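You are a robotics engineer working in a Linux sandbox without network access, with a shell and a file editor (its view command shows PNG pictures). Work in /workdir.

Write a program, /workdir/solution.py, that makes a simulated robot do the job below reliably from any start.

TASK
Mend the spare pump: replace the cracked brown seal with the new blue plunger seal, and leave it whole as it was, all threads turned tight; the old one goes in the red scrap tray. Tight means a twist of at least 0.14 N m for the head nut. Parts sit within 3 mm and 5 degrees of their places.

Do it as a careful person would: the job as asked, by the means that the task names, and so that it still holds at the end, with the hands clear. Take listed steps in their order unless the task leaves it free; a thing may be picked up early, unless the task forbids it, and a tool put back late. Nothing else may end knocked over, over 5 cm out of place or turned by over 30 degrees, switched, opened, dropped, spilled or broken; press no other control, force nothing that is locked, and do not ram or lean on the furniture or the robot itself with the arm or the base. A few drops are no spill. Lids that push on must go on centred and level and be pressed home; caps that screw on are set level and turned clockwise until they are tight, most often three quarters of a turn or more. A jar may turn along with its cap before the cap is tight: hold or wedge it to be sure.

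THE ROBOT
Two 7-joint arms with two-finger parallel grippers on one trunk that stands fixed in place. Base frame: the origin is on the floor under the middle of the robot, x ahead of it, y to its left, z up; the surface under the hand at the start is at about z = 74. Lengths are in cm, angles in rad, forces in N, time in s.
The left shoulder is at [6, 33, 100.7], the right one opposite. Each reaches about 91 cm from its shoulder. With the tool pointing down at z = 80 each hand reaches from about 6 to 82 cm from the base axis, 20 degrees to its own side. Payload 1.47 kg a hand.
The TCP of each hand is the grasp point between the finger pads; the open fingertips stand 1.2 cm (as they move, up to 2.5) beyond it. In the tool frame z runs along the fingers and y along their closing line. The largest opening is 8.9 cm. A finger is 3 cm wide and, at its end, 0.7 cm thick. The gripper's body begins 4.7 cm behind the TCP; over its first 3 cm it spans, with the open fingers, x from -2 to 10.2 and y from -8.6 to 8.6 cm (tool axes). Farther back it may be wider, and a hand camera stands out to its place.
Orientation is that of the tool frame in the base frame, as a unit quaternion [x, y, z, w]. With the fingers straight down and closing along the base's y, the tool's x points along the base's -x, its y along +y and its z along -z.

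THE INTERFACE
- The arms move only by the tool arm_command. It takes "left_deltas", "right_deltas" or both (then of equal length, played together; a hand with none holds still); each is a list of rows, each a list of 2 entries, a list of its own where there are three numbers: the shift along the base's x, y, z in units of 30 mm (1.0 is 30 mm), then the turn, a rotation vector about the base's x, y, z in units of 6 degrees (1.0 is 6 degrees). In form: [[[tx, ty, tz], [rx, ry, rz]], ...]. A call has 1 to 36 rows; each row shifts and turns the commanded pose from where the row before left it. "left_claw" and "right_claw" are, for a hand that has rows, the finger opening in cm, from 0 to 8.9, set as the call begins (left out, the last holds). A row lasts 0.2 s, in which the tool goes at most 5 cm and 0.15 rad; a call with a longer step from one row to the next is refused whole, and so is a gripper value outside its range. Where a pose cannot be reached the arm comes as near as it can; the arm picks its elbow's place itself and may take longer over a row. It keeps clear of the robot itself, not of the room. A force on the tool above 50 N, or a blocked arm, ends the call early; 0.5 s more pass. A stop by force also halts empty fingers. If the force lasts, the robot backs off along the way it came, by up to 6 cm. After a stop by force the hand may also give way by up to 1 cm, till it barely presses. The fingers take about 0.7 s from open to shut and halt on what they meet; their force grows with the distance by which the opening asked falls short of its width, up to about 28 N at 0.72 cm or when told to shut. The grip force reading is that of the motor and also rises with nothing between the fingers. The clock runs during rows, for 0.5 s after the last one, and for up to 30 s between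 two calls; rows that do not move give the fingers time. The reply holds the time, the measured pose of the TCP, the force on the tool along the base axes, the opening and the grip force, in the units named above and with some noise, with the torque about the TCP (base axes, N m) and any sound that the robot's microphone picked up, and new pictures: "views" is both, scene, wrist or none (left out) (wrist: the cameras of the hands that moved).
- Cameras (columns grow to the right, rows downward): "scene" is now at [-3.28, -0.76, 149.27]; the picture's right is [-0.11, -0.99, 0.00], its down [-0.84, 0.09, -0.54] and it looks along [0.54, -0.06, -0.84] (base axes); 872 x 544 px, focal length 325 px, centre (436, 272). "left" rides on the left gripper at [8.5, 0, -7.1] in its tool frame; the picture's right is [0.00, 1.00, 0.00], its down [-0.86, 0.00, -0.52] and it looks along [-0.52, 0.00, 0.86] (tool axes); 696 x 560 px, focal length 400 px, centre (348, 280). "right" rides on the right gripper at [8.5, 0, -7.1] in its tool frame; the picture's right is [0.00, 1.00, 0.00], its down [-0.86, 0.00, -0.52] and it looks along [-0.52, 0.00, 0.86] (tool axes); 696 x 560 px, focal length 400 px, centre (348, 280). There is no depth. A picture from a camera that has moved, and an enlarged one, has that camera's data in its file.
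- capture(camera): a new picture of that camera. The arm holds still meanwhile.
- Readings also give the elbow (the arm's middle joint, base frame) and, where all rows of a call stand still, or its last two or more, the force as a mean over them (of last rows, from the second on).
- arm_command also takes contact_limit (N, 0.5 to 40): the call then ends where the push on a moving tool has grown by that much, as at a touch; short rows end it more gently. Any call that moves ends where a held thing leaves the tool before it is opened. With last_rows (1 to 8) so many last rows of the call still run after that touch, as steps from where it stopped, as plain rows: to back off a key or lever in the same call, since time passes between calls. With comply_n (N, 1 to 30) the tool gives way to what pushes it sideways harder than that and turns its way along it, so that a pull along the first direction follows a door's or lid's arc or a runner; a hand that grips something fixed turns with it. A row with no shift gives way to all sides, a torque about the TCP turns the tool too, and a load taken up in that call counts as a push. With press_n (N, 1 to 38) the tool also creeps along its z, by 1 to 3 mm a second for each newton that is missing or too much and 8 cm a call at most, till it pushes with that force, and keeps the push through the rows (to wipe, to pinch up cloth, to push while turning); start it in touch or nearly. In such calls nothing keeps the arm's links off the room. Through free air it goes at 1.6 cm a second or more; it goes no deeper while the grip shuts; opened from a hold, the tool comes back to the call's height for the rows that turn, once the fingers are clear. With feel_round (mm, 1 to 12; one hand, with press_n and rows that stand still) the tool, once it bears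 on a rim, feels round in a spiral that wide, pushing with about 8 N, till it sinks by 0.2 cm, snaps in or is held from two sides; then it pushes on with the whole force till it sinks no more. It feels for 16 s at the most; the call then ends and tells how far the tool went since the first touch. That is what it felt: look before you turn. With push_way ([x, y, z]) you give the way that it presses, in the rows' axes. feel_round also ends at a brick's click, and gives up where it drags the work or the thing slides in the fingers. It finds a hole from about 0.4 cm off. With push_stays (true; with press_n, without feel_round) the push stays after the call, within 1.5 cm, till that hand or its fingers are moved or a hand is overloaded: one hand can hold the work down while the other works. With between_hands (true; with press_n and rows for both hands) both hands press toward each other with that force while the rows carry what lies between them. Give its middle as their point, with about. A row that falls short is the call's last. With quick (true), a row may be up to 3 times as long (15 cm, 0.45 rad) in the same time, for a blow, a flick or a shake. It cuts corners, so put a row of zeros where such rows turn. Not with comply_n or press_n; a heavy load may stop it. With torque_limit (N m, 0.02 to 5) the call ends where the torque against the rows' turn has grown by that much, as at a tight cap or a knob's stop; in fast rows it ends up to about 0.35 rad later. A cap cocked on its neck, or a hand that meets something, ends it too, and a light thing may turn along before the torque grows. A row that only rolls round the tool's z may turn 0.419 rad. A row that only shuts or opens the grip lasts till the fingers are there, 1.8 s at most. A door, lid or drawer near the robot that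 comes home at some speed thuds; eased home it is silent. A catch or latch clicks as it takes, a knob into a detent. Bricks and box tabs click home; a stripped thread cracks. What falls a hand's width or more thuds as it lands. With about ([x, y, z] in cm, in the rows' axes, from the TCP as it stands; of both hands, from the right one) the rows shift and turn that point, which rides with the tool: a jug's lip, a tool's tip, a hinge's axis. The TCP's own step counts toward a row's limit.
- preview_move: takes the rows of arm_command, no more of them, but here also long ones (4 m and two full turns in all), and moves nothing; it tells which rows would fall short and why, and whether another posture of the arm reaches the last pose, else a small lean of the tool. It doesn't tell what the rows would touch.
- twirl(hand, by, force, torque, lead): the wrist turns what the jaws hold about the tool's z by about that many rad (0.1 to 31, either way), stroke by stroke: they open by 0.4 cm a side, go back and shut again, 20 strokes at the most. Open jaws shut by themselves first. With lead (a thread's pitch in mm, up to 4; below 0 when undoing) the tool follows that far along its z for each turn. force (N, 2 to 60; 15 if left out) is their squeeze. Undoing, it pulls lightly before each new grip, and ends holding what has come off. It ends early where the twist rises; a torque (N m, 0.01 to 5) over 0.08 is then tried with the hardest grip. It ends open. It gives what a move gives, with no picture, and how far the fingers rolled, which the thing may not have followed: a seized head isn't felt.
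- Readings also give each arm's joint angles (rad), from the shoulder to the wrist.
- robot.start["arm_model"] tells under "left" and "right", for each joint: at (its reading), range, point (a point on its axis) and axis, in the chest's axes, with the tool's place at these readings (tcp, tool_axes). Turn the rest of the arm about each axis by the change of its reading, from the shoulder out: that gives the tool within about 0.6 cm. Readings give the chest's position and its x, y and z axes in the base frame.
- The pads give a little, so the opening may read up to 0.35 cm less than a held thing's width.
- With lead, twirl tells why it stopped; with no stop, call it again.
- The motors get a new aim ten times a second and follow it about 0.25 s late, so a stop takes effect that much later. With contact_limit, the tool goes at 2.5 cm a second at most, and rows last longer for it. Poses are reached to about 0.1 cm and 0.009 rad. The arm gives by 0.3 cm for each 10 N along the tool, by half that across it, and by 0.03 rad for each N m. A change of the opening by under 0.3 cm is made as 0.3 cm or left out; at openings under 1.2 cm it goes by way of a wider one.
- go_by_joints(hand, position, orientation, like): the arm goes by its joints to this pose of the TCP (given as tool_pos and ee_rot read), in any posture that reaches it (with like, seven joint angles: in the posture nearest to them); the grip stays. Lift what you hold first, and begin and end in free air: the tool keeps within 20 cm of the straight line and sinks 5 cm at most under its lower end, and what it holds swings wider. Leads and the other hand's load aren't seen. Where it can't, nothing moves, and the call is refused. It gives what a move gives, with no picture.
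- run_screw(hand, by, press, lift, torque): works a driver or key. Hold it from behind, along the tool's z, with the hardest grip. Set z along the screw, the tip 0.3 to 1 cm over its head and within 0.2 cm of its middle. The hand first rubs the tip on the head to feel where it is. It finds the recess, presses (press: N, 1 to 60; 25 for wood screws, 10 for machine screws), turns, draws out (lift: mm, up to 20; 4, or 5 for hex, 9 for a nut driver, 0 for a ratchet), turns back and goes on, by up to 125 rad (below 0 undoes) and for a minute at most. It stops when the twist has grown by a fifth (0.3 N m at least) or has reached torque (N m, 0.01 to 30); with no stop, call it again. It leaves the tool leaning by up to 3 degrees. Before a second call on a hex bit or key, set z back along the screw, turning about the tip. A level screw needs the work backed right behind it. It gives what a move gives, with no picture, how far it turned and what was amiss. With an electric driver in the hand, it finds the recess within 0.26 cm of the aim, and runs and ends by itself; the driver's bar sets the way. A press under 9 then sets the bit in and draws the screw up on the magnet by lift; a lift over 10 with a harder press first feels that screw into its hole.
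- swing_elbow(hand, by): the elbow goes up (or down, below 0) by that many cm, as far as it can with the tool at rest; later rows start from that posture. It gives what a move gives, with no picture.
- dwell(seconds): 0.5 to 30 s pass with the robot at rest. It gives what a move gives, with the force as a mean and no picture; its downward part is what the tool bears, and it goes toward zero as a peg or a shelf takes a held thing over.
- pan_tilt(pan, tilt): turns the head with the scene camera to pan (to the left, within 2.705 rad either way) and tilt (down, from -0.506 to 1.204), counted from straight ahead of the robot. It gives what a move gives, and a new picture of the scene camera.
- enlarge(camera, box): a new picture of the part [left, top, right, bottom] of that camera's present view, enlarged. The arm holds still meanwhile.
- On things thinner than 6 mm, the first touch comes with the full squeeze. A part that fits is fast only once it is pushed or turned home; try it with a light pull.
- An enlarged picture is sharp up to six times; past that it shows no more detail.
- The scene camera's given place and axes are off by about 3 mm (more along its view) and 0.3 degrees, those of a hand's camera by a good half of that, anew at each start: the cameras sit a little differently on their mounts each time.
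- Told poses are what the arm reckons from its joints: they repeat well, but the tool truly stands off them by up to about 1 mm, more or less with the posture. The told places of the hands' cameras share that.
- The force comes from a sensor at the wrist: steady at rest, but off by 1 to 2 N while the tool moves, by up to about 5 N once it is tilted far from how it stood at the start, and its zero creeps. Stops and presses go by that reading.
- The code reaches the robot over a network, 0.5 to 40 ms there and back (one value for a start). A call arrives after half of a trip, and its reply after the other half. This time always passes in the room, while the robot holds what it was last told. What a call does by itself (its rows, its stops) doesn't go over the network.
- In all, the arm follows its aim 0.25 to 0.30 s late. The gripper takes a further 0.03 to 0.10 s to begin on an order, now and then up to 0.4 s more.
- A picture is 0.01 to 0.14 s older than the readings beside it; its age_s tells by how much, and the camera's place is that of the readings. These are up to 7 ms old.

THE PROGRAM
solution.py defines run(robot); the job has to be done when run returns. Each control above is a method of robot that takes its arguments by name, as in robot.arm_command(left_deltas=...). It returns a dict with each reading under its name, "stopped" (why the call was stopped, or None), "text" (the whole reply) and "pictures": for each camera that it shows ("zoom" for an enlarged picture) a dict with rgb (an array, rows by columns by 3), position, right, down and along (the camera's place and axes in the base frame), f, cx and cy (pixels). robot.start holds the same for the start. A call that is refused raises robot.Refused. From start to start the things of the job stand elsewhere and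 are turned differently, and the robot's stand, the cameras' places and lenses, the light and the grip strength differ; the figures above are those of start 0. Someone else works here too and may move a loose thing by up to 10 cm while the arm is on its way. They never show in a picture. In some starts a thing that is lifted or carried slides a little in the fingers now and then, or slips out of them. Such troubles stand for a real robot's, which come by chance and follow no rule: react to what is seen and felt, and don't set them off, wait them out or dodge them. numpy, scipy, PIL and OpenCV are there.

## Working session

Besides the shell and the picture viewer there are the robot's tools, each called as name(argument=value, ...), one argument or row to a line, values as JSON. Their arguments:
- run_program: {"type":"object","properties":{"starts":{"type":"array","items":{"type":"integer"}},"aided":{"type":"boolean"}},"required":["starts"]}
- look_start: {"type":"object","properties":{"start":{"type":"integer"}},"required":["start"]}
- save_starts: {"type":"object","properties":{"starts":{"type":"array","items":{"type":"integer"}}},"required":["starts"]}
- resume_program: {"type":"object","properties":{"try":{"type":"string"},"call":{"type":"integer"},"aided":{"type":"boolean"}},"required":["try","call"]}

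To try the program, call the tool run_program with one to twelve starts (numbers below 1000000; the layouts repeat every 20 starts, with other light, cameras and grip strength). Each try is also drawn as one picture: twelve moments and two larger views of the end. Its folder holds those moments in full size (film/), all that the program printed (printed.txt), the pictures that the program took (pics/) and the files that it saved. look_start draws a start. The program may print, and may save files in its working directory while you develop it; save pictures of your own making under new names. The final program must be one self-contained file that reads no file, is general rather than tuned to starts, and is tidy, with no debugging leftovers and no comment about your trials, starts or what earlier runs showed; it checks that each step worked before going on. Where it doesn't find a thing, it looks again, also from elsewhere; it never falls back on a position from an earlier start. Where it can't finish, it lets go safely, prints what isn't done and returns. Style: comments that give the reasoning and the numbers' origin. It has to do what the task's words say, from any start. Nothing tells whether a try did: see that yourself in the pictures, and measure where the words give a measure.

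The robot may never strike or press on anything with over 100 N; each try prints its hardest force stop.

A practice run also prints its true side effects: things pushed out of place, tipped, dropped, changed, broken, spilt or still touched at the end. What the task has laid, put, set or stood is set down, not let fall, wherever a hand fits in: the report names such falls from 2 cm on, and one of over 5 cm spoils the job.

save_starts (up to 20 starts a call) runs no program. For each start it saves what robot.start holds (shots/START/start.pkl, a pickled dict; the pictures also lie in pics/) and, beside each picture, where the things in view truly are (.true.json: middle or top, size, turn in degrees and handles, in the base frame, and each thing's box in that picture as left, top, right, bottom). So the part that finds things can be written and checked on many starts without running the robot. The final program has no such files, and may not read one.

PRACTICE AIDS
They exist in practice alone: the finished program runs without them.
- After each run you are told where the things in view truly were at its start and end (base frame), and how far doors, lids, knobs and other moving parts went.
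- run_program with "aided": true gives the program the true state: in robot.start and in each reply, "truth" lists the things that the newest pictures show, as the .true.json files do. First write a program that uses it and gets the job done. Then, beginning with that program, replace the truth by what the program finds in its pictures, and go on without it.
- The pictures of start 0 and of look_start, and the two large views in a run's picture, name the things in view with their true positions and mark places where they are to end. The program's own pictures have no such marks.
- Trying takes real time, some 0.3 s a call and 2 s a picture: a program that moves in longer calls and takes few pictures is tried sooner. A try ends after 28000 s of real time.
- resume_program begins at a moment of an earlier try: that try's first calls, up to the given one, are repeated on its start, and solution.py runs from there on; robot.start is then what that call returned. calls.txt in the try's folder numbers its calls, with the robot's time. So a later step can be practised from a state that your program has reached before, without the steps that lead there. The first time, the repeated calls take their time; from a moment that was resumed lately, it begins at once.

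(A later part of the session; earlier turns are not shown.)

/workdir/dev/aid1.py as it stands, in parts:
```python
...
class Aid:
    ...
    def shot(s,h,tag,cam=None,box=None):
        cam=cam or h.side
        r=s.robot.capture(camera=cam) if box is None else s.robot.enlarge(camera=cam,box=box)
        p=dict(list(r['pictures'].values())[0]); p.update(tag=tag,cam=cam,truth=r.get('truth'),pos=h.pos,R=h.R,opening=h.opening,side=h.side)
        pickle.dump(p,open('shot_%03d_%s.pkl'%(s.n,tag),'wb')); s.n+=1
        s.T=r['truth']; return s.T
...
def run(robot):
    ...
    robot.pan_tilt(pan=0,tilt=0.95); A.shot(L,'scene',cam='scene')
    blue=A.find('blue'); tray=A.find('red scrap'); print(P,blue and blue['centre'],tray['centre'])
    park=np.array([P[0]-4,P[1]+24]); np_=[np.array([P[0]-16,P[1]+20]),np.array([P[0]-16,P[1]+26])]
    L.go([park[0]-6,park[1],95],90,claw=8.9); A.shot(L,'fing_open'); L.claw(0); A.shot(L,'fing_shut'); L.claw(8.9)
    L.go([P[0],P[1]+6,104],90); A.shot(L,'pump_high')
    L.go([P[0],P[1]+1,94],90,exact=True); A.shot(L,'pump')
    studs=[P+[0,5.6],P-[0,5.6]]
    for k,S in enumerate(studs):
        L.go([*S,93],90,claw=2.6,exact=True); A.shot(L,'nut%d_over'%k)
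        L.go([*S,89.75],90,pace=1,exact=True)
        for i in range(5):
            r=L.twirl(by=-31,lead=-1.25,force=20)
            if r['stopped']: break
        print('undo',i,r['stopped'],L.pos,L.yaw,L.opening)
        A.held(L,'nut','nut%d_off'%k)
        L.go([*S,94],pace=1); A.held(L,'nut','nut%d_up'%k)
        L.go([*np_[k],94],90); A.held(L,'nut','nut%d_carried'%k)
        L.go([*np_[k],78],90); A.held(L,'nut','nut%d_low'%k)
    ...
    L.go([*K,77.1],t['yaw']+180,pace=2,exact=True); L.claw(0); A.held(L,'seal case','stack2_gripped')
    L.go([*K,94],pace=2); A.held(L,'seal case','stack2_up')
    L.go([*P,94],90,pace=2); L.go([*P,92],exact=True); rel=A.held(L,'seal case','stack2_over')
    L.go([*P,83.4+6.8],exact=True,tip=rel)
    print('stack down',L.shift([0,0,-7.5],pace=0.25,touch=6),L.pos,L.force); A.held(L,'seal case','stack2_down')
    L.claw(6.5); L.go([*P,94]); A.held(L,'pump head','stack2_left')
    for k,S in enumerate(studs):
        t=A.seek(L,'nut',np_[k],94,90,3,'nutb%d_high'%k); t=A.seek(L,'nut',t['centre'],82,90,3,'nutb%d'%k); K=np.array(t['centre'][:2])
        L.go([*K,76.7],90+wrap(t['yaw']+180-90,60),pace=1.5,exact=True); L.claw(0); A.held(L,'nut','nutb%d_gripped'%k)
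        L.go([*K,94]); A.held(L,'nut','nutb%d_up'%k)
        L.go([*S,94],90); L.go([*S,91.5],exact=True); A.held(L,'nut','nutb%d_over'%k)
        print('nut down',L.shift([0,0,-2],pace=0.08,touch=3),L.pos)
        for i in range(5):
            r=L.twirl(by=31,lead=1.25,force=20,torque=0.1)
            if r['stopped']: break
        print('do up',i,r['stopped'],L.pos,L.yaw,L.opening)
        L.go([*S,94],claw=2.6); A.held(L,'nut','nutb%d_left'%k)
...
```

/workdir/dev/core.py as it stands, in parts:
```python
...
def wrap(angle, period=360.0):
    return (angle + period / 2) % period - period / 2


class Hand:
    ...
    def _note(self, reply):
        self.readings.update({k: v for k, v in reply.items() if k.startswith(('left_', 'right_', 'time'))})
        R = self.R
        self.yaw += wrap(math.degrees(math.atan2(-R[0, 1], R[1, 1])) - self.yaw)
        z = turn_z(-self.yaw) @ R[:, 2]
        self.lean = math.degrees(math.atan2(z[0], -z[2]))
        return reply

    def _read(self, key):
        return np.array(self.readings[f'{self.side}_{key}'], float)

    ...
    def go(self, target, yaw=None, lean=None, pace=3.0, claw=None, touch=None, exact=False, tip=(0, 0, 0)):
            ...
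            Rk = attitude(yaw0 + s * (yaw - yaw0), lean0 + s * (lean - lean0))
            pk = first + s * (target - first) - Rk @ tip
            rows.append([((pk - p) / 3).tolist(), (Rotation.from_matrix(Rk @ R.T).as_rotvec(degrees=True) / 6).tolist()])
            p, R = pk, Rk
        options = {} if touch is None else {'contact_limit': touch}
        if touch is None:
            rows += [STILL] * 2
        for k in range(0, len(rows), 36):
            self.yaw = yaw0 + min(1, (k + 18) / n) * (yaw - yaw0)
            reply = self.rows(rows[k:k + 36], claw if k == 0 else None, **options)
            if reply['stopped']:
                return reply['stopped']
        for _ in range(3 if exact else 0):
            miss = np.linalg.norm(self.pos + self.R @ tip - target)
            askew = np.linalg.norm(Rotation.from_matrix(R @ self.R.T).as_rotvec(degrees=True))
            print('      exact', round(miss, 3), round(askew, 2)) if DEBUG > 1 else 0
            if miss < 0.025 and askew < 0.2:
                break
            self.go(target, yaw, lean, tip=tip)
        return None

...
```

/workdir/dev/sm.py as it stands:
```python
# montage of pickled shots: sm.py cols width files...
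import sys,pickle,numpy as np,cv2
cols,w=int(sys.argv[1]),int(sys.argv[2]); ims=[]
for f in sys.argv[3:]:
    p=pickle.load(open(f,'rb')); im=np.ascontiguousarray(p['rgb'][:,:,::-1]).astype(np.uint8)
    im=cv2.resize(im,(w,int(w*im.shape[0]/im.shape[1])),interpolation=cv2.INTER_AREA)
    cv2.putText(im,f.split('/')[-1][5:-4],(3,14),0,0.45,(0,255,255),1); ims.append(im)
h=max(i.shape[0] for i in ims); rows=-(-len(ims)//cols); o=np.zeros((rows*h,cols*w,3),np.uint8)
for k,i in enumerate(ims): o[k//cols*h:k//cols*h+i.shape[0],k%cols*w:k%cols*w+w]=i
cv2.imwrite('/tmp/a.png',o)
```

run_program(
  starts=[0,2,3,10,13,15],
  aided=true,
)

```text
start 0: the program crashed; ended at 329 s after 94 calls; force stops 0; side effects: none; picture: runs/018_start0/film.png
truly, at the start (base frame, cm): blue plunger seal middle [39.6, 17.8, 74.5], turned -154.0 degrees; seal case middle [56.5, 15.0, 83.4], turned -90.0 degrees; brass pump head middle [56.5, 15.0, 86.2], turned -90.0 degrees; head nut middle [56.5, 20.6, 87.8], turned -90.0 degrees; head nut middle [56.5, 9.4, 87.8], turned -90.0 degrees; red scrap tray top [39.8, -14.2, 74.4], turned -171.0 degrees; tee socket wrench middle [57.0, -18.0, 79.5], turned -90.0 degrees; red scrap tray middle [39.8, -14.2, 75.3], turned -171.0 degrees
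truly, at the end (base frame, cm): seal case middle [56.5, 15.0, 83.4], turned -90.0 degrees; brass pump head middle [56.5, 15.0, 86.2], turned -90.0 degrees; head nut middle [34.8, 38.9, 74.8], turned -18.0 degrees; head nut middle [56.5, 9.4, 87.8], turned -90.0 degrees; red scrap tray top [39.8, -14.2, 74.4], turned -171.0 degrees; pump leaflet middle [76.8, 16.9, 87.3], turned -90.0 degrees
[56.5 15. ] [39.6, 17.8, 74.5] [39.8, -14.2, 74.4]
undo 2 it has come off its thread and is still held [56.52 20.65 91.09] -49.645613526093825 1.27
nut0_off       t 197 rel [-0.03 -0.03  1.99] yaw -30.0 tilt 0 open 1.27 F [ 0.  -0.2 -0.1]
nut0_up        t 198 rel [-0.04  0.01  2.03] yaw -30.0 tilt 1 open 1.27 F [ 0.2 -0.4 -0.2]
nut0_carried   t 200 rel [-0.03 -0.03  2.  ] yaw -30.0 tilt 0 open 1.27 F [ 0.  -0.3 -0.1]
nut0_low       t 201 rel [-0.01 -0.03  2.01] yaw -31.0 tilt 1 open 1.27 F [-0.1 -0.3  0. ]
nut0_parked    t 238 rel [-0.77  0.62  7.23] yaw -30.0 tilt 0 open 3.04 F [-0.1 -0.2  0. ]
undo 0 the jaws are shut, and hold nothing [48.28 22.5  93.44] 36.36250397920762 0.0
nut1_off       t 251 rel [  1.16 -15.42   5.65] yaw -126.0 tilt 0 open 0.0 F [ 0.  -0.4 -0.1]
nut1_up        t 252 rel [  1.17 -15.27   5.66] yaw -126.0 tilt 0 open 0.0 F [ 0.1 -0.3  0.1]
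nut1_carried   t 253 rel [  1.22 -15.44   5.56] yaw -127.0 tilt 0 open 0.0 F [-0.2 -0.3  0.1]
nut1_low       t 253 rel [  1.26 -15.61   5.26] yaw -127.0 tilt 0 open 0.0 F [ 0.  -0.3  0.1]
nut1_parked    t 293 rel [5.81 1.77 7.19] yaw -55.0 tilt 0 open 3.0 F [ 0.  -0.3 -0.1]
stack_gripped  t 301 rel [  7.88 -18.67  10.65] yaw -145.0 tilt 0 open 0.0 F [ 0.1 -0.3  0. ]
stack_up       t 301 rel [  7.68 -18.55  10.66] yaw -145.0 tilt 0 open 0.0 F [ 0.2 -0.2  0. ]
stack_up_head  t 301 rel [  7.7  -18.55   7.86] yaw -145.0 tilt 0 open 0.0 F [ 0.2 -0.2  0. ]
stack_carried  t 302 rel [  7.78 -18.73  10.3 ] yaw -145.0 tilt 0 open 0.0 F [-0.1 -0.4  0.2]
stack_low      t 303 rel [  7.89 -18.93  10.19] yaw -145.0 tilt 0 open 0.0 F [ 0.1 -0.3  0. ]
stack_parked   t 326 rel [ 16.34 -18.     3.05] yaw -142.0 tilt 0 open 6.52 F [ 0.1 -0.5  0. ]
Traceback (most recent call last):
  File "solution.py", line 160, in run
    B=np.array(A.find('brown')['centre'][:2]); print('brown',B-P)
               ~~~~~~~~~~~~~~~^^^^^^^^^^
TypeError: 'NoneType' object is not subscriptable

start 2: the program crashed; ended at 310 s after 95 calls; force stops 0; side effects: none; picture: runs/018_start2/film.png
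truly, at the start (base frame, cm): blue plunger seal middle [42.0, -14.4, 74.5], turned -37.0 degrees; seal case middle [56.5, 10.0, 83.4], turned -90.0 degrees; brass pump head middle [56.5, 10.0, 86.2], turned -90.0 degrees; head nut middle [56.5, 15.6, 87.8], turned -90.0 degrees; head nut middle [56.5, 4.4, 87.8], turned -90.0 degrees; red scrap tray top [41.8, 7.3, 74.4], turned 47.0 degrees; tee socket wrench middle [57.0, -23.0, 79.5], turned -90.0 degrees; red scrap tray middle [41.8, 7.3, 75.3], turned 47.0 degrees
truly, at the end (base frame, cm): blue plunger seal middle [42.0, -14.4, 74.5], turned -37.0 degrees; seal case middle [56.5, 10.0, 83.4], turned -90.0 degrees; brass pump head middle [56.5, 10.0, 86.2], turned -90.0 degrees; head nut middle [36.7, 23.3, 74.8], turned 3.0 degrees; head nut middle [56.5, 4.4, 87.8], turned -90.0 degrees; red scrap tray middle [41.8, 7.3, 75.3], turned 47.0 degrees; pump leaflet middle [84.9, 13.6, 87.3], turned -92.0 degrees
[56.5 10. ] [42.0, -14.4, 74.5] [41.8, 7.3, 74.4]
undo 2 it has come off its thread and is still held [56.47 15.67 90.98] -3.901368812150423 1.27
nut0_off       t 200 rel [-0.02 -0.05  1.88] yaw -30.0 tilt 1 open 1.27 F [-0.1 -0.1 -0.7]
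nut0_up        t 202 rel [-0.12 -0.07  1.86] yaw -30.0 tilt 0 open 1.27 F [-0.1  0.  -0.4]
nut0_carried   t 203 rel [-0.06 -0.03  1.84] yaw -30.0 tilt 0 open 1.27 F [-0.1  0.3 -0.5]
nut0_low       t 204 rel [-0.04 -0.06  1.97] yaw -30.0 tilt 0 open 1.27 F [-0.2  0.1 -0.2]
nut0_parked    t 239 rel [0.46 0.25 6.97] yaw -30.0 tilt 0 open 3.04 F [-0.1  0.  -0.2]
undo 0 the jaws are shut, and hold nothing [43.71 24.64 94.  ] 45.03073675093225 0.0
nut1_off       t 251 rel [-1.1   6.25 19.29] yaw -41.0 tilt 0 open 0.0 F [-0.1 -0.1  0. ]
nut1_up        t 252 rel [-1.14  6.32 19.28] yaw -41.0 tilt 0 open 0.0 F [-0.3  0.1  0. ]
nut1_carried   t 252 rel [-1.   6.1 19.4] yaw -42.0 tilt 0 open 0.0 F [-0.3 -0.1 -0.2]
nut1_low       t 253 rel [-1.03  5.83 19.2 ] yaw -42.0 tilt 0 open 0.0 F [ 0.1 -0.2 -0.1]
nut1_parked    t 285 rel [11.86 -6.1   7.1 ] yaw -43.0 tilt 0 open 3.0 F [-0.1  0.  -0.2]
stack_gripped  t 293 rel [  9.54 -22.19  10.54] yaw -145.0 tilt 0 open 0.0 F [ 0.2  0.  -0.3]
stack_up       t 295 rel [  9.18 -22.16  10.52] yaw -145.0 tilt 0 open 0.0 F [ 0.   0.1 -0.4]
stack_up_head  t 295 rel [  9.19 -22.14   7.72] yaw -145.0 tilt 0 open 0.0 F [ 0.   0.1 -0.4]
stack_carried  t 296 rel [  9.54 -22.05  10.64] yaw -145.0 tilt 0 open 0.0 F [0.1 0.1 0. ]
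stack_low      t 297 rel [  9.63 -22.13  10.55] yaw -145.0 tilt 0 open 0.0 F [-0.1 -0.1  0.1]
stack_parked   t 308 rel [ 10.98 -22.26   6.83] yaw -143.0 tilt 0 open 6.53 F [ 0.1 -0.1 -0.1]
Traceback (most recent call last):
  File "solution.py", line 160, in run
    B=np.array(A.find('brown')['centre'][:2]); print('brown',B-P)
               ~~~~~~~~~~~~~~~^^^^^^^^^^
TypeError: 'NoneType' object is not subscriptable

start 3: the program crashed; ended at 338 s after 95 calls; force stops 0; side effects: none; picture: runs/018_start3/film.png
truly, at the start (base frame, cm): blue plunger seal middle [50.8, 8.1, 74.5], turned 165.0 degrees; seal case middle [61.5, 15.0, 83.4], turned -90.0 degrees; brass pump head middle [61.5, 15.0, 86.2], turned -90.0 degrees; head nut middle [61.5, 20.6, 87.8], turned -90.0 degrees; head nut middle [61.5, 9.4, 87.8], turned -90.0 degrees; red scrap tray top [46.0, -21.0, 74.4], turned -90.0 degrees; tee socket wrench middle [62.0, -18.0, 79.5], turned -90.0 degrees; red scrap tray middle [46.0, -21.0, 75.3], turned -90.0 degrees
truly, at the end (base frame, cm): blue plunger seal middle [50.8, 8.1, 74.5], turned 165.0 degrees; seal case middle [61.5, 15.0, 83.4], turned -90.0 degrees; brass pump head middle [61.5, 15.0, 86.2], turned -90.0 degrees; head nut middle [45.0, 35.4, 74.8], turned -46.0 degrees; head nut middle [61.5, 9.4, 87.8], turned -90.0 degrees; red scrap tray top [46.0, -21.0, 74.4], turned -90.0 degrees; pump leaflet middle [87.4, 9.9, 87.3], turned -86.0 degrees
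[61.5 15. ] [50.8, 8.1, 74.5] [46.0, -21.0, 74.4]
undo 2 it has come off its thread and is still held [61.49 20.63 90.97] -50.15796230418337 1.29
nut0_off       t 196 rel [-0.02 -0.02  1.97] yaw -30.0 tilt 0 open 1.29 F [ 0.6  0.4 -0.1]
nut0_up        t 198 rel [-0.01 -0.01  1.91] yaw -30.0 tilt 0 open 1.29 F [ 0.4  0.4 -0.5]
nut0_carried   t 199 rel [0.   0.05 1.96] yaw -31.0 tilt 1 open 1.29 F [-0.1 -0.1  0. ]
nut0_low       t 200 rel [-0.01 -0.01  1.91] yaw -30.0 tilt 1 open 1.29 F [0.2 0.3 0. ]
nut0_parked    t 237 rel [0.62 0.27 7.16] yaw -30.0 tilt 0 open 3.04 F [-0.1  0.8  0.3]
undo 0 the jaws are shut, and hold nothing [53.01 23.1  93.51] 33.93638586464837 0.0
nut1_off       t 251 rel [  0.65 -16.11   5.68] yaw -124.0 tilt 0 open 0.0 F [-0.1  0.2  0.4]
nut1_up        t 252 rel [  0.62 -16.04   5.63] yaw -124.0 tilt 0 open 0.0 F [0.3 0.6 0.6]
nut1_carried   t 252 rel [  0.5  -16.2    5.51] yaw -124.0 tilt 0 open 0.0 F [0.3 0.4 0.1]
nut1_low       t 253 rel [  0.51 -16.32   5.42] yaw -124.0 tilt 0 open 0.0 F [0.1 0.4 0.3]
nut1_parked    t 293 rel [ 3.58 -4.32  7.15] yaw -80.0 tilt 0 open 3.01 F [ 0.4  0.6 -0.1]
stack_gripped  t 301 rel [  6.96 -20.31  10.58] yaw -140.0 tilt 0 open 0.0 F [0.4 0.7 0.2]
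stack_up       t 301 rel [  6.88 -20.25  10.51] yaw -140.0 tilt 0 open 0.0 F [0.3 0.6 0.3]
stack_up_head  t 301 rel [  6.87 -20.26   7.71] yaw -140.0 tilt 0 open 0.0 F [0.3 0.6 0.3]
stack_carried  t 302 rel [  6.89 -20.25  10.57] yaw -140.0 tilt 0 open 0.0 F [0.1 0.4 0.3]
stack_low      t 303 rel [  6.89 -20.25  10.57] yaw -140.0 tilt 0 open 0.0 F [0.3 0.3 0.3]
stack_parked   t 335 rel [ 14.4  -19.62   2.76] yaw -136.0 tilt 0 open 6.51 F [ 0.4  0.6 -0.1]
Traceback (most recent call last):
  File "solution.py", line 160, in run
    B=np.array(A.find('brown')['centre'][:2]); print('brown',B-P)
               ~~~~~~~~~~~~~~~^^^^^^^^^^
TypeError: 'NoneType' object is not subscriptable

start 10: the program crashed; ended at 253 s after 94 calls; force stops 0; side effects: none; picture: runs/018_start10/film.png
truly, at the start (base frame, cm): blue plunger seal middle [33.9, 3.3, 74.5], turned -145.0 degrees; seal case middle [46.5, 15.0, 83.4], turned -90.0 degrees; brass pump head middle [46.5, 15.0, 86.2], turned -90.0 degrees; head nut middle [46.5, 20.6, 87.8], turned -90.0 degrees; head nut middle [46.5, 9.4, 87.8], turned -90.0 degrees; red scrap tray top [29.2, -13.2, 74.4], turned 33.0 degrees; tee socket wrench middle [47.0, -18.0, 79.5], turned -90.0 degrees; pump leaflet middle [69.3, 5.9, 87.3], turned -107.0 degrees; red scrap tray middle [29.2, -13.2, 75.3], turned 33.0 degrees
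truly, at the end (base frame, cm): blue plunger seal middle [33.9, 3.3, 74.5], turned -145.0 degrees; seal case middle [46.5, 15.0, 83.4], turned -90.0 degrees; brass pump head middle [46.5, 15.0, 86.2], turned -90.0 degrees; head nut middle [32.3, 34.0, 74.8], turned 37.0 degrees; head nut middle [46.5, 9.4, 87.8], turned -90.0 degrees; red scrap tray top [29.2, -13.2, 74.4], turned 33.0 degrees; tee socket wrench middle [47.0, -18.0, 79.5], turned -90.0 degrees
[46.5 15. ] [33.9, 3.3, 74.5] [29.2, -13.2, 74.4]
undo 2 it has come off its thread and is still held [46.49 20.54 91.09] -40.602412991489814 1.27
nut0_off       t 194 rel [0.03 0.05 1.99] yaw -30.0 tilt 0 open 1.27 F [ 0.   0.2 -0.2]
nut0_up        t 196 rel [0.03 0.03 2.  ] yaw -30.0 tilt 0 open 1.27 F [0.2 0.3 0. ]
nut0_carried   t 200 rel [0.02 0.   1.99] yaw -30.0 tilt 0 open 1.27 F [0.1 0.  0.1]
nut0_low       t 201 rel [ 0.05 -0.03  1.95] yaw -30.0 tilt 0 open 1.27 F [-0.1  0.4  0.2]
nut0_parked    t 211 rel [-0.22 -0.3  14.85] yaw -30.0 tilt 0 open 3.04 F [0.  0.3 0.2]
undo 0 the jaws are shut, and hold nothing [32.98 31.39 94.44] 69.7988151419325 0.0
nut1_off       t 221 rel [-3.33  1.57 19.48] yaw -33.0 tilt 0 open 0.0 F [-0.1  0.3  0.1]
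nut1_up        t 222 rel [-3.5   1.72 19.57] yaw -33.0 tilt 0 open 0.0 F [0.  0.4 0.2]
nut1_carried   t 223 rel [ 5.94 -1.96 19.56] yaw -53.0 tilt 0 open 0.0 F [0.  0.  0.3]
nut1_low       t 224 rel [ 6.13 -1.97 18.25] yaw -53.0 tilt 0 open 0.0 F [0.1 0.  0.3]
nut1_parked    t 234 rel [ 6.36 -2.32 16.51] yaw -52.0 tilt 0 open 3.0 F [0.  0.1 0.3]
stack_gripped  t 240 rel [ 21.99 -15.57  12.8 ] yaw -178.0 tilt 0 open 0.0 F [0.2 0.5 0.3]
stack_up       t 242 rel [ 21.62 -15.33  13.01] yaw -178.0 tilt 0 open 0.0 F [0.3 0.4 0.3]
stack_up_head  t 242 rel [ 21.88 -15.33  10.22] yaw -178.0 tilt 0 open 0.0 F [0.3 0.4 0.3]
stack_carried  t 243 rel [ 21.64 -14.98  13.32] yaw -178.0 tilt 0 open 0.0 F [ 0.2  0.3 -0.1]
stack_low      t 244 rel [ 21.63 -15.01  13.12] yaw -178.0 tilt 0 open 0.0 F [0.1 0.3 0.2]
stack_parked   t 251 rel [ 21.79 -14.88  12.48] yaw -176.0 tilt 0 open 6.52 F [0.1 0.4 0.3]
Traceback (most recent call last):
  File "solution.py", line 160, in run
    B=np.array(A.find('brown')['centre'][:2]); print('brown',B-P)
               ~~~~~~~~~~~~~~~^^^^^^^^^^
TypeError: 'NoneType' object is not subscriptable

start 13: the program crashed; ended at 283 s after 94 calls; force stops 0; side effects: none; picture: runs/018_start13/film.png
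truly, at the start (base frame, cm): blue plunger seal middle [38.1, 4.9, 74.5], turned -115.0 degrees; seal case middle [51.5, 10.0, 83.4], turned -90.0 degrees; brass pump head middle [51.5, 10.0, 86.2], turned -90.0 degrees; head nut middle [51.5, 15.6, 87.8], turned -90.0 degrees; head nut middle [51.5, 4.4, 87.8], turned -90.0 degrees; red scrap tray top [33.2, -16.1, 74.4], turned -109.0 degrees; tee socket wrench middle [52.0, -23.0, 79.5], turned -90.0 degrees; red scrap tray middle [33.2, -16.1, 75.3], turned -109.0 degrees
truly, at the end (base frame, cm): blue plunger seal middle [38.1, 4.9, 74.5], turned -115.0 degrees; seal case middle [51.5, 10.0, 83.4], turned -90.0 degrees; brass pump head middle [51.5, 10.0, 86.2], turned -90.0 degrees; head nut middle [39.7, 26.7, 74.6], turned 50.0 degrees; head nut middle [51.5, 4.4, 87.8], turned -90.0 degrees; red scrap tray top [33.2, -16.1, 74.4], turned -109.0 degrees; pump leaflet middle [71.4, 1.1, 87.3], turned -88.0 degrees; tee socket wrench middle [52.0, -23.0, 79.5], turned -90.0 degrees
[51.5 10. ] [38.1, 4.9, 74.5] [33.2, -16.1, 74.4]
undo 2 it has come off its thread and is still held [51.5  15.59 90.95] -42.45021293708923 1.28
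nut0_off       t 194 rel [-0.01  0.03  1.95] yaw -30.0 tilt 0 open 1.28 F [0.1 0.1 0.1]
nut0_up        t 196 rel [-0.02  0.    1.89] yaw -30.0 tilt 1 open 1.28 F [ 0.  -0.1  0. ]
nut0_carried   t 201 rel [ 0.03 -0.02  1.92] yaw -30.0 tilt 1 open 1.28 F [ 0.1  0.4 -0.2]
nut0_low       t 202 rel [-0.05  0.    1.98] yaw -30.0 tilt 1 open 1.28 F [-0.2  0.4 -0.3]
nut0_parked    t 218 rel [-0.32 -4.6   9.15] yaw -0.0 tilt 90 open 3.04 F [0.  0.2 0.2]
undo 0 the jaws are shut, and hold nothing [37.87 26.27 94.2 ] 55.691694413482935 0.0
nut1_off       t 228 rel [-2.35 -1.29 19.51] yaw -6.0 tilt 90 open 0.0 F [-0.1  0.4  0.1]
nut1_up        t 229 rel [-2.4  -1.13 19.51] yaw -6.0 tilt 90 open 0.0 F [0.  0.4 0.2]
nut1_carried   t 230 rel [-2.06 -1.68 19.62] yaw -7.0 tilt 90 open 0.0 F [-0.2  0.1 -0.1]
nut1_low       t 230 rel [-1.97 -1.91 19.39] yaw -7.0 tilt 90 open 0.0 F [-0.3  0.2  0.2]
nut1_parked    t 262 rel [ 4.99 -8.6   7.75] yaw -7.0 tilt 90 open 3.0 F [ 0.1  0.3 -0.2]
stack_gripped  t 269 rel [ 12.04 -20.43  11.65] yaw -154.0 tilt 0 open 0.0 F [ 0.3  0.  -0.1]
stack_up       t 270 rel [ 11.96 -20.29  11.64] yaw -154.0 tilt 0 open 0.0 F [-0.2  0.2 -0.4]
stack_up_head  t 270 rel [ 12.18 -20.27   8.85] yaw -154.0 tilt 0 open 0.0 F [-0.2  0.2 -0.4]
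stack_carried  t 271 rel [ 12.06 -20.24  11.76] yaw -154.0 tilt 0 open 0.0 F [-0.1  0.4  0.1]
stack_low      t 272 rel [ 12.18 -20.32  11.65] yaw -154.0 tilt 0 open 0.0 F [-0.1  0.2 -0.2]
stack_parked   t 281 rel [ 13.46 -20.17   9.79] yaw -152.0 tilt 0 open 6.52 F [-0.1  0.2 -0.3]
Traceback (most recent call last):
  File "solution.py", line 160, in run
    B=np.array(A.find('brown')['centre'][:2]); print('brown',B-P)
               ~~~~~~~~~~~~~~~^^^^^^^^^^
TypeError: 'NoneType' object is not subscriptable

start 15: the program crashed; ended at 275 s after 94 calls; force stops 0; side effects: none; picture: runs/018_start15/film.png
truly, at the start (base frame, cm): blue plunger seal middle [37.7, 15.5, 74.5], turned -90.0 degrees; seal case middle [51.5, 15.0, 83.4], turned -90.0 degrees; brass pump head middle [51.5, 15.0, 86.2], turned -90.0 degrees; head nut middle [51.5, 20.6, 87.8], turned -90.0 degrees; head nut middle [51.5, 9.4, 87.8], turned -90.0 degrees; red scrap tray top [33.0, -7.8, 74.4], turned -134.0 degrees; tee socket wrench middle [52.0, -18.0, 79.5], turned -90.0 degrees; red scrap tray middle [33.0, -7.8, 75.3], turned -134.0 degrees
truly, at the end (base frame, cm): seal case middle [51.5, 15.0, 83.4], turned -90.0 degrees; brass pump head middle [51.5, 15.0, 86.2], turned -90.0 degrees; head nut middle [37.2, 33.6, 74.8], turned 32.0 degrees; head nut middle [51.5, 9.4, 87.8], turned -90.0 degrees; red scrap tray top [33.0, -7.8, 74.4], turned -134.0 degrees; pump leaflet middle [75.6, 11.2, 87.3], turned -89.0 degrees
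[51.5 15. ] [37.7, 15.5, 74.5] [33.0, -7.8, 74.4]
undo 2 it has come off its thread and is still held [51.49 20.58 90.99] -40.3877811370638 1.28
nut0_off       t 199 rel [0.02 0.03 1.99] yaw -30.0 tilt 0 open 1.28 F [-0.3 -0.1 -0.5]
nut0_up        t 201 rel [ 0.05 -0.02  1.9 ] yaw -30.0 tilt 0 open 1.28 F [-0.4 -0.2 -0.4]
nut0_carried   t 206 rel [ 0.02 -0.02  1.96] yaw -30.0 tilt 0 open 1.28 F [-0.3  0.  -0.3]
nut0_low       t 207 rel [ 0.   -0.04  1.96] yaw -30.0 tilt 0 open 1.28 F [-0.3  0.1 -0.3]
nut0_parked    t 220 rel [-1.000e-02 -6.400e-01  1.292e+01] yaw -29.0 tilt 0 open 3.04 F [-0.3 -0.2 -0.3]
undo 0 the jaws are shut, and hold nothing [37.71 31.44 94.22] 65.08203678677859 0.0
nut1_off       t 230 rel [-2.46  1.19 19.35] yaw -33.0 tilt 0 open 0.0 F [-0.3 -0.4 -0.3]
nut1_up        t 231 rel [-2.51  1.33 19.38] yaw -33.0 tilt 0 open 0.0 F [-0.5 -0.1 -0.3]
nut1_carried   t 232 rel [-1.42  0.54 19.48] yaw -36.0 tilt 0 open 0.0 F [-0.3  0.  -0.6]
nut1_low       t 233 rel [-1.28  0.36 19.29] yaw -37.0 tilt 0 open 0.0 F [-0.4 -0.3 -0.2]
nut1_parked    t 253 rel [ 5.61 -4.28  7.49] yaw -36.0 tilt 0 open 2.99 F [-0.4 -0.3 -0.7]
stack_gripped  t 260 rel [ 14.76 -18.41  11.58] yaw -162.0 tilt 0 open 0.0 F [-0.3 -0.2 -0.3]
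stack_up       t 262 rel [ 14.66 -18.38  11.69] yaw -162.0 tilt 0 open 0.0 F [-0.3  0.  -0.5]
stack_up_head  t 262 rel [ 14.84 -18.36   8.89] yaw -162.0 tilt 0 open 0.0 F [-0.3  0.  -0.5]
stack_carried  t 263 rel [ 14.73 -18.21  11.93] yaw -162.0 tilt 0 open 0.0 F [-0.3  0.1 -0.4]
stack_low      t 264 rel [ 14.83 -18.24  11.85] yaw -162.0 tilt 0 open 0.0 F [-0.4 -0.1 -0.4]
stack_parked   t 273 rel [ 15.93 -18.23  10.11] yaw -160.0 tilt 0 open 6.51 F [-0.5 -0.1 -0.1]
Traceback (most recent call last):
  File "solution.py", line 160, in run
    B=np.array(A.find('brown')['centre'][:2]); print('brown',B-P)
               ~~~~~~~~~~~~~~~^^^^^^^^^^
TypeError: 'NoneType' object is not subscriptable
```

```bash
cd /workdir/runs; sed -n 18,45p 018_start0/calls.txt | cut -c1-250; python3 - <<'E'
import pickle,glob,numpy as np
for f in sorted(glob.glob('018_start0/shot_0*'))[4:14]:
    p=pickle.load(open(f,'rb')); print(f[-24:],p['pos'],p['R'][:,1].round(2),p['R'][:,2].round(3))
E
```

```text
18 23.5 s arm_command
19 24.7 s arm_command
20 24.7 s capture
21 26.5 s arm_command
22 27.6 s arm_command
23 28.8 s arm_command
24 30.0 s arm_command
25 95.7 s twirl
26 166.8 s twirl
27 196.6 s twirl
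28 196.6 s capture
29 198.2 s arm_command
30 198.2 s capture
31 200.3 s arm_command
32 200.3 s capture
33 201.1 s arm_command
34 201.1 s capture
35 208.9 s arm_command
36 216.7 s arm_command
37 224.5 s arm_command
38 232.2 s arm_command
39 235.4 s arm_command
40 236.3 s arm_command
41 237.7 s arm_command
42 237.7 s capture
43 239.5 s arm_command
44 242.3 s arm_command
45 243.9 s arm_command
start0/shot_004_pump.pkl [56.42 16.05 93.94] [-1. -0. -0.] [-0.     0.003 -1.   ]
0/shot_005_nut0_over.pkl [56.48 20.6  92.99] [-1. -0. -0.] [ 0.001  0.001 -1.   ]
t0/shot_006_nut0_off.pkl [56.52 20.65 91.09] [ 0.76  0.65 -0.01] [-0.008 -0.003 -1.   ]
rt0/shot_007_nut0_up.pkl [56.46 20.51 94.03] [0.76 0.65 0.  ] [ 0.001  0.006 -1.   ]
hot_008_nut0_carried.pkl [52.39 24.36 94.  ] [ 0.26  0.97 -0.01] [-0.008 -0.011 -1.   ]
t0/shot_009_nut0_low.pkl [52.31 24.67 93.91] [ 0.25  0.97 -0.02] [-0.008 -0.019 -1.   ]
shot_010_nut0_parked.pkl [40.5  34.99 82.03] [0.25 0.97 0.  ] [ 0.  0. -1.]
0/shot_011_nut1_over.pkl [48.27 22.51 93.55] [-0.59  0.81 -0.  ] [ 0.002  0.001 -1.   ]
t0/shot_012_nut1_off.pkl [48.28 22.5  93.44] [-0.59  0.81 -0.  ] [ 0.002  0.001 -1.   ]
rt0/shot_013_nut1_up.pkl [48.37 22.37 93.48] [-0.59  0.81  0.  ] [ 0.003  0.003 -1.   ]
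```

```bash
cd /workdir; python3 - <<'E'
s=open('dev/core.py').read()
s=s.replace("""        self.yaw += wrap(math.degrees(math.atan2(-R[0, 1], R[1, 1])) - self.yaw)
""","""        rough = (150 + math.degrees(self._read('joint angles')[6])) * (1 if self.side == 'left' else -1)
        self.yaw = rough + wrap(math.degrees(math.atan2(-R[0, 1], R[1, 1])) - rough)
""")
s=s.replace("            self.yaw = yaw0 + min(1, (k + 18) / n) * (yaw - yaw0)\n","")
s=s.replace("""            if reply['stopped']:
""","""            if reply['stopped']:
                print('   stop:', reply['stopped'][:110], self.pos, round(self.yaw), self.force)
""")
open('dev/core.py','w').write(s)
s=open('dev/aid1.py').read()
s=s.replace("DEBUG=1\n","""DEBUG=2
import builtins
def print(*a):
    with open('log.txt','a') as f: builtins.print(*a,file=f)
""")
s=s.replace("90+wrap(t['yaw']+180-90,60)","90+wrap(t['yaw']+30-90,60)")
s=s.replace("L.go([*S,93],90,claw=2.6,exact=True)","L.go([*S,93],60,claw=2.6,exact=True)").replace("L.go([*S,89.75],90,","L.go([*S,89.75],60,")
open('dev/aid1.py','w').write(s)
E
cat dev/core.py dev/aid1.py > solution.py
```

```text
(no output)
```

run_program(
  starts=[0,2,3,13],
  aided=true,
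)

```text
start 0: the program ran to its end; ended at 981 s after 279 calls; force stops 0; side effects: none; picture: runs/019_start0/film.png
truly, at the start (base frame, cm): blue plunger seal middle [39.6, 17.8, 74.5], turned -154.0 degrees; seal case middle [56.5, 15.0, 83.4], turned -90.0 degrees; brass pump head middle [56.5, 15.0, 86.2], turned -90.0 degrees; head nut middle [56.5, 20.6, 87.8], turned -90.0 degrees; head nut middle [56.5, 9.4, 87.8], turned -90.0 degrees; red scrap tray top [39.8, -14.2, 74.4], turned -171.0 degrees; tee socket wrench middle [57.0, -18.0, 79.5], turned -90.0 degrees; red scrap tray middle [39.8, -14.2, 75.3], turned -171.0 degrees
truly, at the end (base frame, cm): seal case middle [56.5, 15.0, 83.4], turned -90.0 degrees; brass pump head middle [56.5, 15.0, 86.2], turned -90.0 degrees; head nut middle [56.5, 20.6, 87.8], turned 104.0 degrees; head nut middle [56.5, 9.4, 87.8], turned 113.0 degrees; cracked brown seal middle [41.7, -12.0, 74.9], turned -88.0 degrees; red scrap tray top [39.8, -14.2, 74.4], turned -171.0 degrees; tee socket wrench middle [57.0, -18.0, 79.5], turned -90.0 degrees; red scrap tray middle [39.8, -14.2, 75.3], turned -171.0 degrees

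start 2: the program ran to its end; ended at 1013 s after 283 calls; force stops 0; side effects: none; picture: runs/019_start2/film.png
truly, at the start (base frame, cm): blue plunger seal middle [42.0, -14.4, 74.5], turned -37.0 degrees; seal case middle [56.5, 10.0, 83.4], turned -90.0 degrees; brass pump head middle [56.5, 10.0, 86.2], turned -90.0 degrees; head nut middle [56.5, 15.6, 87.8], turned -90.0 degrees; head nut middle [56.5, 4.4, 87.8], turned -90.0 degrees; red scrap tray top [41.8, 7.3, 74.4], turned 47.0 degrees; tee socket wrench middle [57.0, -23.0, 79.5], turned -90.0 degrees; red scrap tray middle [41.8, 7.3, 75.3], turned 47.0 degrees
truly, at the end (base frame, cm): seal case middle [56.4, 10.0, 83.4], turned -90.0 degrees; brass pump head middle [56.4, 10.0, 86.2], turned -90.0 degrees; head nut middle [56.5, 4.4, 87.8], turned -85.0 degrees; head nut middle [56.5, 15.6, 87.8], turned -18.0 degrees; cracked brown seal middle [41.8, 7.2, 74.9], turned -90.0 degrees; red scrap tray top [41.8, 7.3, 74.4], turned 47.0 degrees; tee socket wrench middle [56.7, -21.4, 81.0], turned -93.0 degrees

start 3: the program ran to its end; ended at 1000 s after 296 calls; force stops 0; side effects: pump seal worn was dropped, not set down; picture: runs/019_start3/film.png
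truly, at the start (base frame, cm): blue plunger seal middle [50.8, 8.1, 74.5], turned 165.0 degrees; seal case middle [61.5, 15.0, 83.4], turned -90.0 degrees; brass pump head middle [61.5, 15.0, 86.2], turned -90.0 degrees; head nut middle [61.5, 20.6, 87.8], turned -90.0 degrees; head nut middle [61.5, 9.4, 87.8], turned -90.0 degrees; red scrap tray top [46.0, -21.0, 74.4], turned -90.0 degrees; tee socket wrench middle [62.0, -18.0, 79.5], turned -90.0 degrees; red scrap tray middle [46.0, -21.0, 75.3], turned -90.0 degrees
truly, at the end (base frame, cm): check valve middle [63.6, 13.3, 85.8], turned -46.0 degrees; seal case middle [61.5, 15.0, 83.4], turned -90.0 degrees; brass pump head middle [61.5, 15.0, 87.5], turned -90.0 degrees; head nut middle [62.3, 18.9, 88.8], turned -37.0 degrees; head nut middle [61.1, 10.7, 89.3], turned 6.0 degrees; cracked brown seal middle [51.9, -8.6, 74.5], turned -86.0 degrees; red scrap tray top [46.0, -21.0, 74.4], turned -90.0 degrees; tee socket wrench middle [61.7, -18.8, 80.5], turned -82.0 degrees; red scrap tray middle [46.0, -21.0, 75.3], turned -90.0 degrees; pump leaflet middle [87.4, 9.9, 87.3], turned -86.0 degrees

start 13: the program ran to its end; ended at 974 s after 291 calls; force stops 0; side effects: pump seal worn was dropped, not set down; picture: runs/019_start13/film.png
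truly, at the start (base frame, cm): blue plunger seal middle [38.1, 4.9, 74.5], turned -115.0 degrees; seal case middle [51.5, 10.0, 83.4], turned -90.0 degrees; brass pump head middle [51.5, 10.0, 86.2], turned -90.0 degrees; head nut middle [51.5, 15.6, 87.8], turned -90.0 degrees; head nut middle [51.5, 4.4, 87.8], turned -90.0 degrees; red scrap tray top [33.2, -16.1, 74.4], turned -109.0 degrees; tee socket wrench middle [52.0, -23.0, 79.5], turned -90.0 degrees; red scrap tray middle [33.2, -16.1, 75.3], turned -109.0 degrees
truly, at the end (base frame, cm): seal case middle [51.5, 10.0, 83.4], turned -90.0 degrees; brass pump head middle [51.5, 10.0, 86.2], turned -90.0 degrees; head nut middle [51.5, 15.6, 87.8], turned 91.0 degrees; head nut middle [51.5, 4.4, 87.8], turned 114.0 degrees; cracked brown seal middle [36.2, -13.1, 74.9], turned -88.0 degrees; red scrap tray top [33.2, -16.1, 74.4], turned -109.0 degrees; tee socket wrench middle [55.9, -26.8, 75.0], turned 172.0 degrees; red scrap tray middle [33.2, -16.1, 75.3], turned -109.0 degrees; pump leaflet middle [71.4, 1.1, 87.3], turned -88.0 degrees
```

```bash
cd /workdir/runs; grep -v exact 019_start0/log.txt | cut -c1-150; grep exact 019_start0/log.txt | awk '{printf "%s/%s ", $2,$3}'
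```

```text
[56.5 15. ] [39.6, 17.8, 74.5] [39.8, -14.2, 74.4]
undo 2 it has come off its thread and is still held [56.4  20.69 91.07] 309.5862518600875 1.27
nut0_off       t 198 rel [-0.11  0.01  1.97] yaw 29.0 tilt 0 open 1.27 F [-0.1 -0.1 -0.2]
nut0_up        t 199 rel [-0.14  0.    1.99] yaw 29.0 tilt 0 open 1.27 F [-0.1 -0.2 -0.1]
nut0_carried   t 206 rel [-0.02  0.03  1.99] yaw 30.0 tilt 1 open 1.27 F [ 0.  -0.4 -0.1]
nut0_low       t 208 rel [-0.04 -0.05  1.97] yaw 30.0 tilt 0 open 1.27 F [ 0.  -0.3  0.1]
   stop: stopped in row 11 (left hand): the force on the tool changed by as much as was asked; the commanded pose now l [40.45 34.96 76.78] 90 [ 0.  -
nut0_parked    t 214 rel [0.03 0.01 7.2 ] yaw 30.0 tilt 0 open 3.04 F [ 0.1 -0.3  0.1]
undo 2 it has come off its thread and is still held [56.47  9.36 91.02] 299.584485312542 1.27
nut1_off       t 394 rel [-0.05  0.01  2.02] yaw 29.0 tilt 0 open 1.27 F [ 0.3 -0.2 -0.1]
nut1_up        t 396 rel [ 0.03 -0.03  2.02] yaw 29.0 tilt 0 open 1.27 F [ 0.2 -0.4  0.2]
nut1_carried   t 402 rel [0.02 0.03 2.  ] yaw 30.0 tilt 0 open 1.27 F [ 0.4 -0.3  0. ]
nut1_low       t 405 rel [ 0.06 -0.04  2.03] yaw 30.0 tilt 0 open 1.27 F [ 0.3 -0.3  0.2]
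   stop: stopped in row 10 (left hand): the force on the tool changed by as much as was asked; the commanded pose now l [40.46 41.05 76.81] 90 [ 0.4 -
nut1_parked    t 410 rel [-0.1  -0.03  7.18] yaw 30.0 tilt 0 open 3.04 F [ 0.3 -0.4  0.1]
stack_gripped  t 422 rel [-0.03  0.03  1.5 ] yaw -180.0 tilt 0 open 4.2 F [ 0.5 -1.2  0.1]
stack_up       t 426 rel [-0.07  0.03  1.5 ] yaw 180.0 tilt 0 open 4.2 F [  0.   -0.3 -10.4]
stack_up_head  t 426 rel [-0.01  0.03 -1.3 ] yaw 180.0 tilt 0 open 4.2 F [  0.   -0.3 -10.4]
stack_carried  t 429 rel [-0.02 -0.    1.54] yaw -180.0 tilt 0 open 4.2 F [ -0.1  -0.3 -10.5]
stack_low      t 432 rel [-0.06 -0.04  1.51] yaw -180.0 tilt 0 open 4.2 F [  0.2  -0.2 -10.4]
   stop: stopped in row 14 (left hand): the force on the tool changed by as much as was asked; the commanded pose now l [52.5  39.03 77.11] 90 [ 0.2 -
stack_parked   t 438 rel [ 0.05  0.   10.41] yaw -180.0 tilt 0 open 6.48 F [ 0.2 -0.2  0. ]
brown [ 0.  -2.1]
brown_gripped  t 448 rel [0.05 0.02 2.09] yaw -180.0 tilt 0 open 2.07 F [ 0.2 -0.3  0.2]
brown_up       t 451 rel [0.09 0.01 2.09] yaw 180.0 tilt 0 open 2.07 F [ 0.2 -0.3 -0.1]
brown_carried  t 454 rel [0.06 0.02 2.04] yaw -180.0 tilt 0 open 2.07 F [ 0.4 -0.4  0.3]
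brown_low      t 455 rel [ 0.09 -0.01  2.07] yaw 180.0 tilt 1 open 2.07 F [ 0.4  0.1 -0.2]
brown_left     t 465 rel [ 0.03 -0.12 12.67] yaw -180.0 tilt 0 open 4.01 F [ 0.1 -0.3  0.2]
blue_gripped   t 477 rel [ 0.01 -0.    2.19] yaw 115.0 tilt 0 open 1.99 F [ 0.3 -0.3  0.2]
blue_up        t 480 rel [0.   0.03 2.23] yaw 115.0 tilt 0 open 1.99 F [ 0.3 -0.3  0.1]
blue_carried   t 483 rel [-0.03 -0.01  2.23] yaw 116.0 tilt 1 open 1.99 F [ 0.3 -0.3  0.1]
blue_over      t 488 rel [ 0.07 -0.03  2.28] yaw 115.0 tilt 0 open 1.99 F [ 0.3 -0.3  0. ]
   stop: stopped in row 15 (left hand): the force on the tool changed by as much as was asked; the commanded pose now l [56.51 12.83 85.79] 90 [ 0.2 -
   stop: stopped in row 8 (left hand): the force on the tool changed by as much as was asked; the commanded pose now li [56.5  12.91 85.41] 90 [ 0.2 -
   stop: stopped in row 5 (left hand): the force on the tool changed by as much as was asked; the commanded pose now li [56.5  12.91 85.4 ] 90 [ 0.2 -
blue_on        t 495 rel [0.1 0.  1.9] yaw 112.0 tilt 13 open 2.13 F [ 0.2 -0.4  0.2]
blue_left      t 498 rel [ 0.06 -0.02  5.48] yaw 112.0 tilt 12 open 4.01 F [ 0.2 -0.4  0.1]
stack2_gripped t 507 rel [-0.   -0.02  1.49] yaw -180.0 tilt 0 open 4.2 F [-1.1  0.2  0.4]
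stack2_up      t 510 rel [-0.05  0.    1.47] yaw -180.0 tilt 0 open 4.2 F [  0.2  -0.4 -10.4]
stack2_over    t 518 rel [0.01 0.01 1.48] yaw -180.0 tilt 0 open 4.2 F [  0.1  -0.4 -10.6]
   stop: stopped in row 23 (left hand): the force on the tool changed by as much as was asked; the commanded pose now l [56.49 15.01 86.82] 90 [ 0.6 -
stack down stopped in row 23 (left hand): the force on the tool changed by as much as was asked; the commanded pose now lies on the row's line, as far
stack2_down    t 528 rel [-0.02 -0.01  1.52] yaw -180.0 tilt 1 open 4.2 F [ 0.6 -1.9 -8.7]
stack2_left    t 531 rel [-0.13  0.    7.74] yaw -180.0 tilt 0 open 6.48 F [ 0.4 -0.4  0.3]
nutb0_gripped  t 542 rel [-0.05 -0.04  1.97] yaw 30.0 tilt 0 open 1.27 F [ 0.4 -0.3  0.3]
nutb0_up       t 544 rel [-0.03 -0.    1.95] yaw 30.0 tilt 0 open 1.27 F [ 0.4 -0.2  0.1]
nutb0_over     t 552 rel [-0.04 -0.    2.03] yaw 30.0 tilt 0 open 1.27 F [ 0.3 -0.3  0. ]
   stop: stopped in row 13 (left hand): the force on the tool changed by as much as was asked; the commanded pose now l [56.51 20.61 90.53] 90 [ 0.5 -
nut down stopped in row 13 (left hand): the force on the tool changed by as much as was asked; the commanded pose now lies on the row's line, as far a
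do up 2 the twist at the wrist rose to the torque asked for [56.5  20.61 89.88] 78.96534413392956 2.13
nutb0_left     t 706 rel [ 0.06 -0.06  6.17] yaw 29.0 tilt 0 open 2.64 F [-0.1 -0.2  0.2]
nutb1_gripped  t 716 rel [ 0.01 -0.    1.89] yaw 30.0 tilt 0 open 1.27 F [ 0.1 -0.1  0.5]
nutb1_up       t 719 rel [0.08 0.02 1.92] yaw 30.0 tilt 0 open 1.27 F [-0.1 -0.2  0.2]
nutb1_over     t 727 rel [ 0.08 -0.05  1.83] yaw 29.0 tilt 0 open 1.27 F [ 0.1 -0.2  0.3]
   stop: stopped in row 15 (left hand): the force on the tool changed by as much as was asked; the commanded pose now l [56.5   9.43 90.43] 90 [ 0.2 -
nut down stopped in row 15 (left hand): the force on the tool changed by as much as was asked; the commanded pose now lies on the row's line, as far a
do up 2 the twist at the wrist rose to the torque asked for [56.51  9.42 89.8 ] 143.16480665659518 2.13
nutb1_left     t 880 rel [0.01 0.   6.18] yaw -30.0 tilt 0 open 2.64 F [ 0.2 -0.4  0.5]
{'name': 'tee socket wrench', 'centre': [57.0, -18.0, 79.5], 'size': [8.0, 2.2, 10.3], 'yaw': -90.0, 'tilt': 0, 'foot_top_z': [74.4, 84.7]}
wr_gripped     t 910 rel [ 2.8  -0.06  4.36] yaw 180.0 tilt 0 open 1.6 F [-0.2 -0.1 -0.2]
wr_up          t 914 rel [ 2.77 -0.03  4.37] yaw 180.0 tilt 0 open 1.6 F [ 0.1  0.1 -1.2]
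wr0_over       t 925 rel [ 2.87 -0.03  4.42] yaw -180.0 tilt 1 open 1.6 F [ 0.4 -0.1 -0.9]
socket [56.49 20.64 87.02] -312.0
wr0_on         t 932 rel [ 2.82 -0.11  4.37] yaw -180.0 tilt 0 open 1.6 F [-0.1 -0.5  2.8]
[np.float64(0.09), np.float64(0.36)]
wr0_off        t 937 rel [ 2.83 -0.06  4.37] yaw 180.0 tilt 0 open 1.6 F [ 0.3 -0.3 -0.7]
wr1_over       t 944 rel [ 2.84 -0.04  4.4 ] yaw 180.0 tilt 0 open 1.6 F [ 0.  -0.2 -0.7]
   stop: stopped in row 11 (right hand): the force on the tool changed by as much as was asked; the commanded pose now  [56.09  8.91 98.8 ] -307 [-0.3
socket [56.55  9.42 88.46] -307.0
wr1_on         t 948 rel [ 2.85 -0.04  4.39] yaw -180.0 tilt 0 open 1.6 F [-0.3 -0.7 -0.5]
[np.float64(0.01), np.float64(0.01), np.float64(0.0), np.float64(0.02), np.float64(-0.0), np.float64(0.05), np.float64(0.04), np.float64(-0.01), np.fl
wr1_off        t 963 rel [ 2.85 -0.04  4.37] yaw -180.0 tilt 0 open 1.6 F [ 0.6 -0.7 -0.6]
wr_back        t 972 rel [2.88 0.03 4.37] yaw 180.0 tilt 0 open 1.6 F [-0.1  0.  -1. ]
   stop: stopped in row 18 (right hand): the force on the tool changed by as much as was asked; the commanded pose now  [ 56.97 -18.65  84.73] -270 [-
stopped in row 18 (right hand): the force on the tool changed by as much as was asked; the commanded pose now lies on the row's line, as far along as 
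wr_left        t 979 rel [ 2.85 -0.1   9.42] yaw -180.0 tilt 0 open 4.05 F [ 0.  -0.2 -0.4]
0.102/0.18 0.03/0.18 0.071/0.41 0.051/0.31 0.068/0.21 0.091/0.21 0.073/0.47 0.079/0.29 0.05/0.29 0.058/0.21 0.118/0.48 0.073/0.21 0.044/0.42 0.035/0.16 0.076/0.43 0.054/0.26 0.064/0.26 0.068/0.26 0.0/0.32 0.014/0.16 0.022/0.16 0.104/0.44 0.036/0.37 0.073/0.24 0.081/0.28 0.036/0.3 0.033/0.67 0.024/0.16 0.033/0.08 0.028/0.08 0.03/0.63 0.057/0.24 0.063/0.29 0.097/0.29 0.068/0.29 0.068/0.47 0.049/0.29 0.059/0.08 0.055/0.08 0.055/0.41 0.05/0.24 0.071/0.67 0.024/0.47 0.081/0.08 0.073/0.08 0.078/0.08 0.034/0.02 0.027/0.02 0.027/0.02 0.114/0.35 0.06/0.18 0.093/0.18 0.069/0.16 0.048/0.16 0.093/0.29 0.046/0.15 0.037/0.2 0.051/0.31 
```

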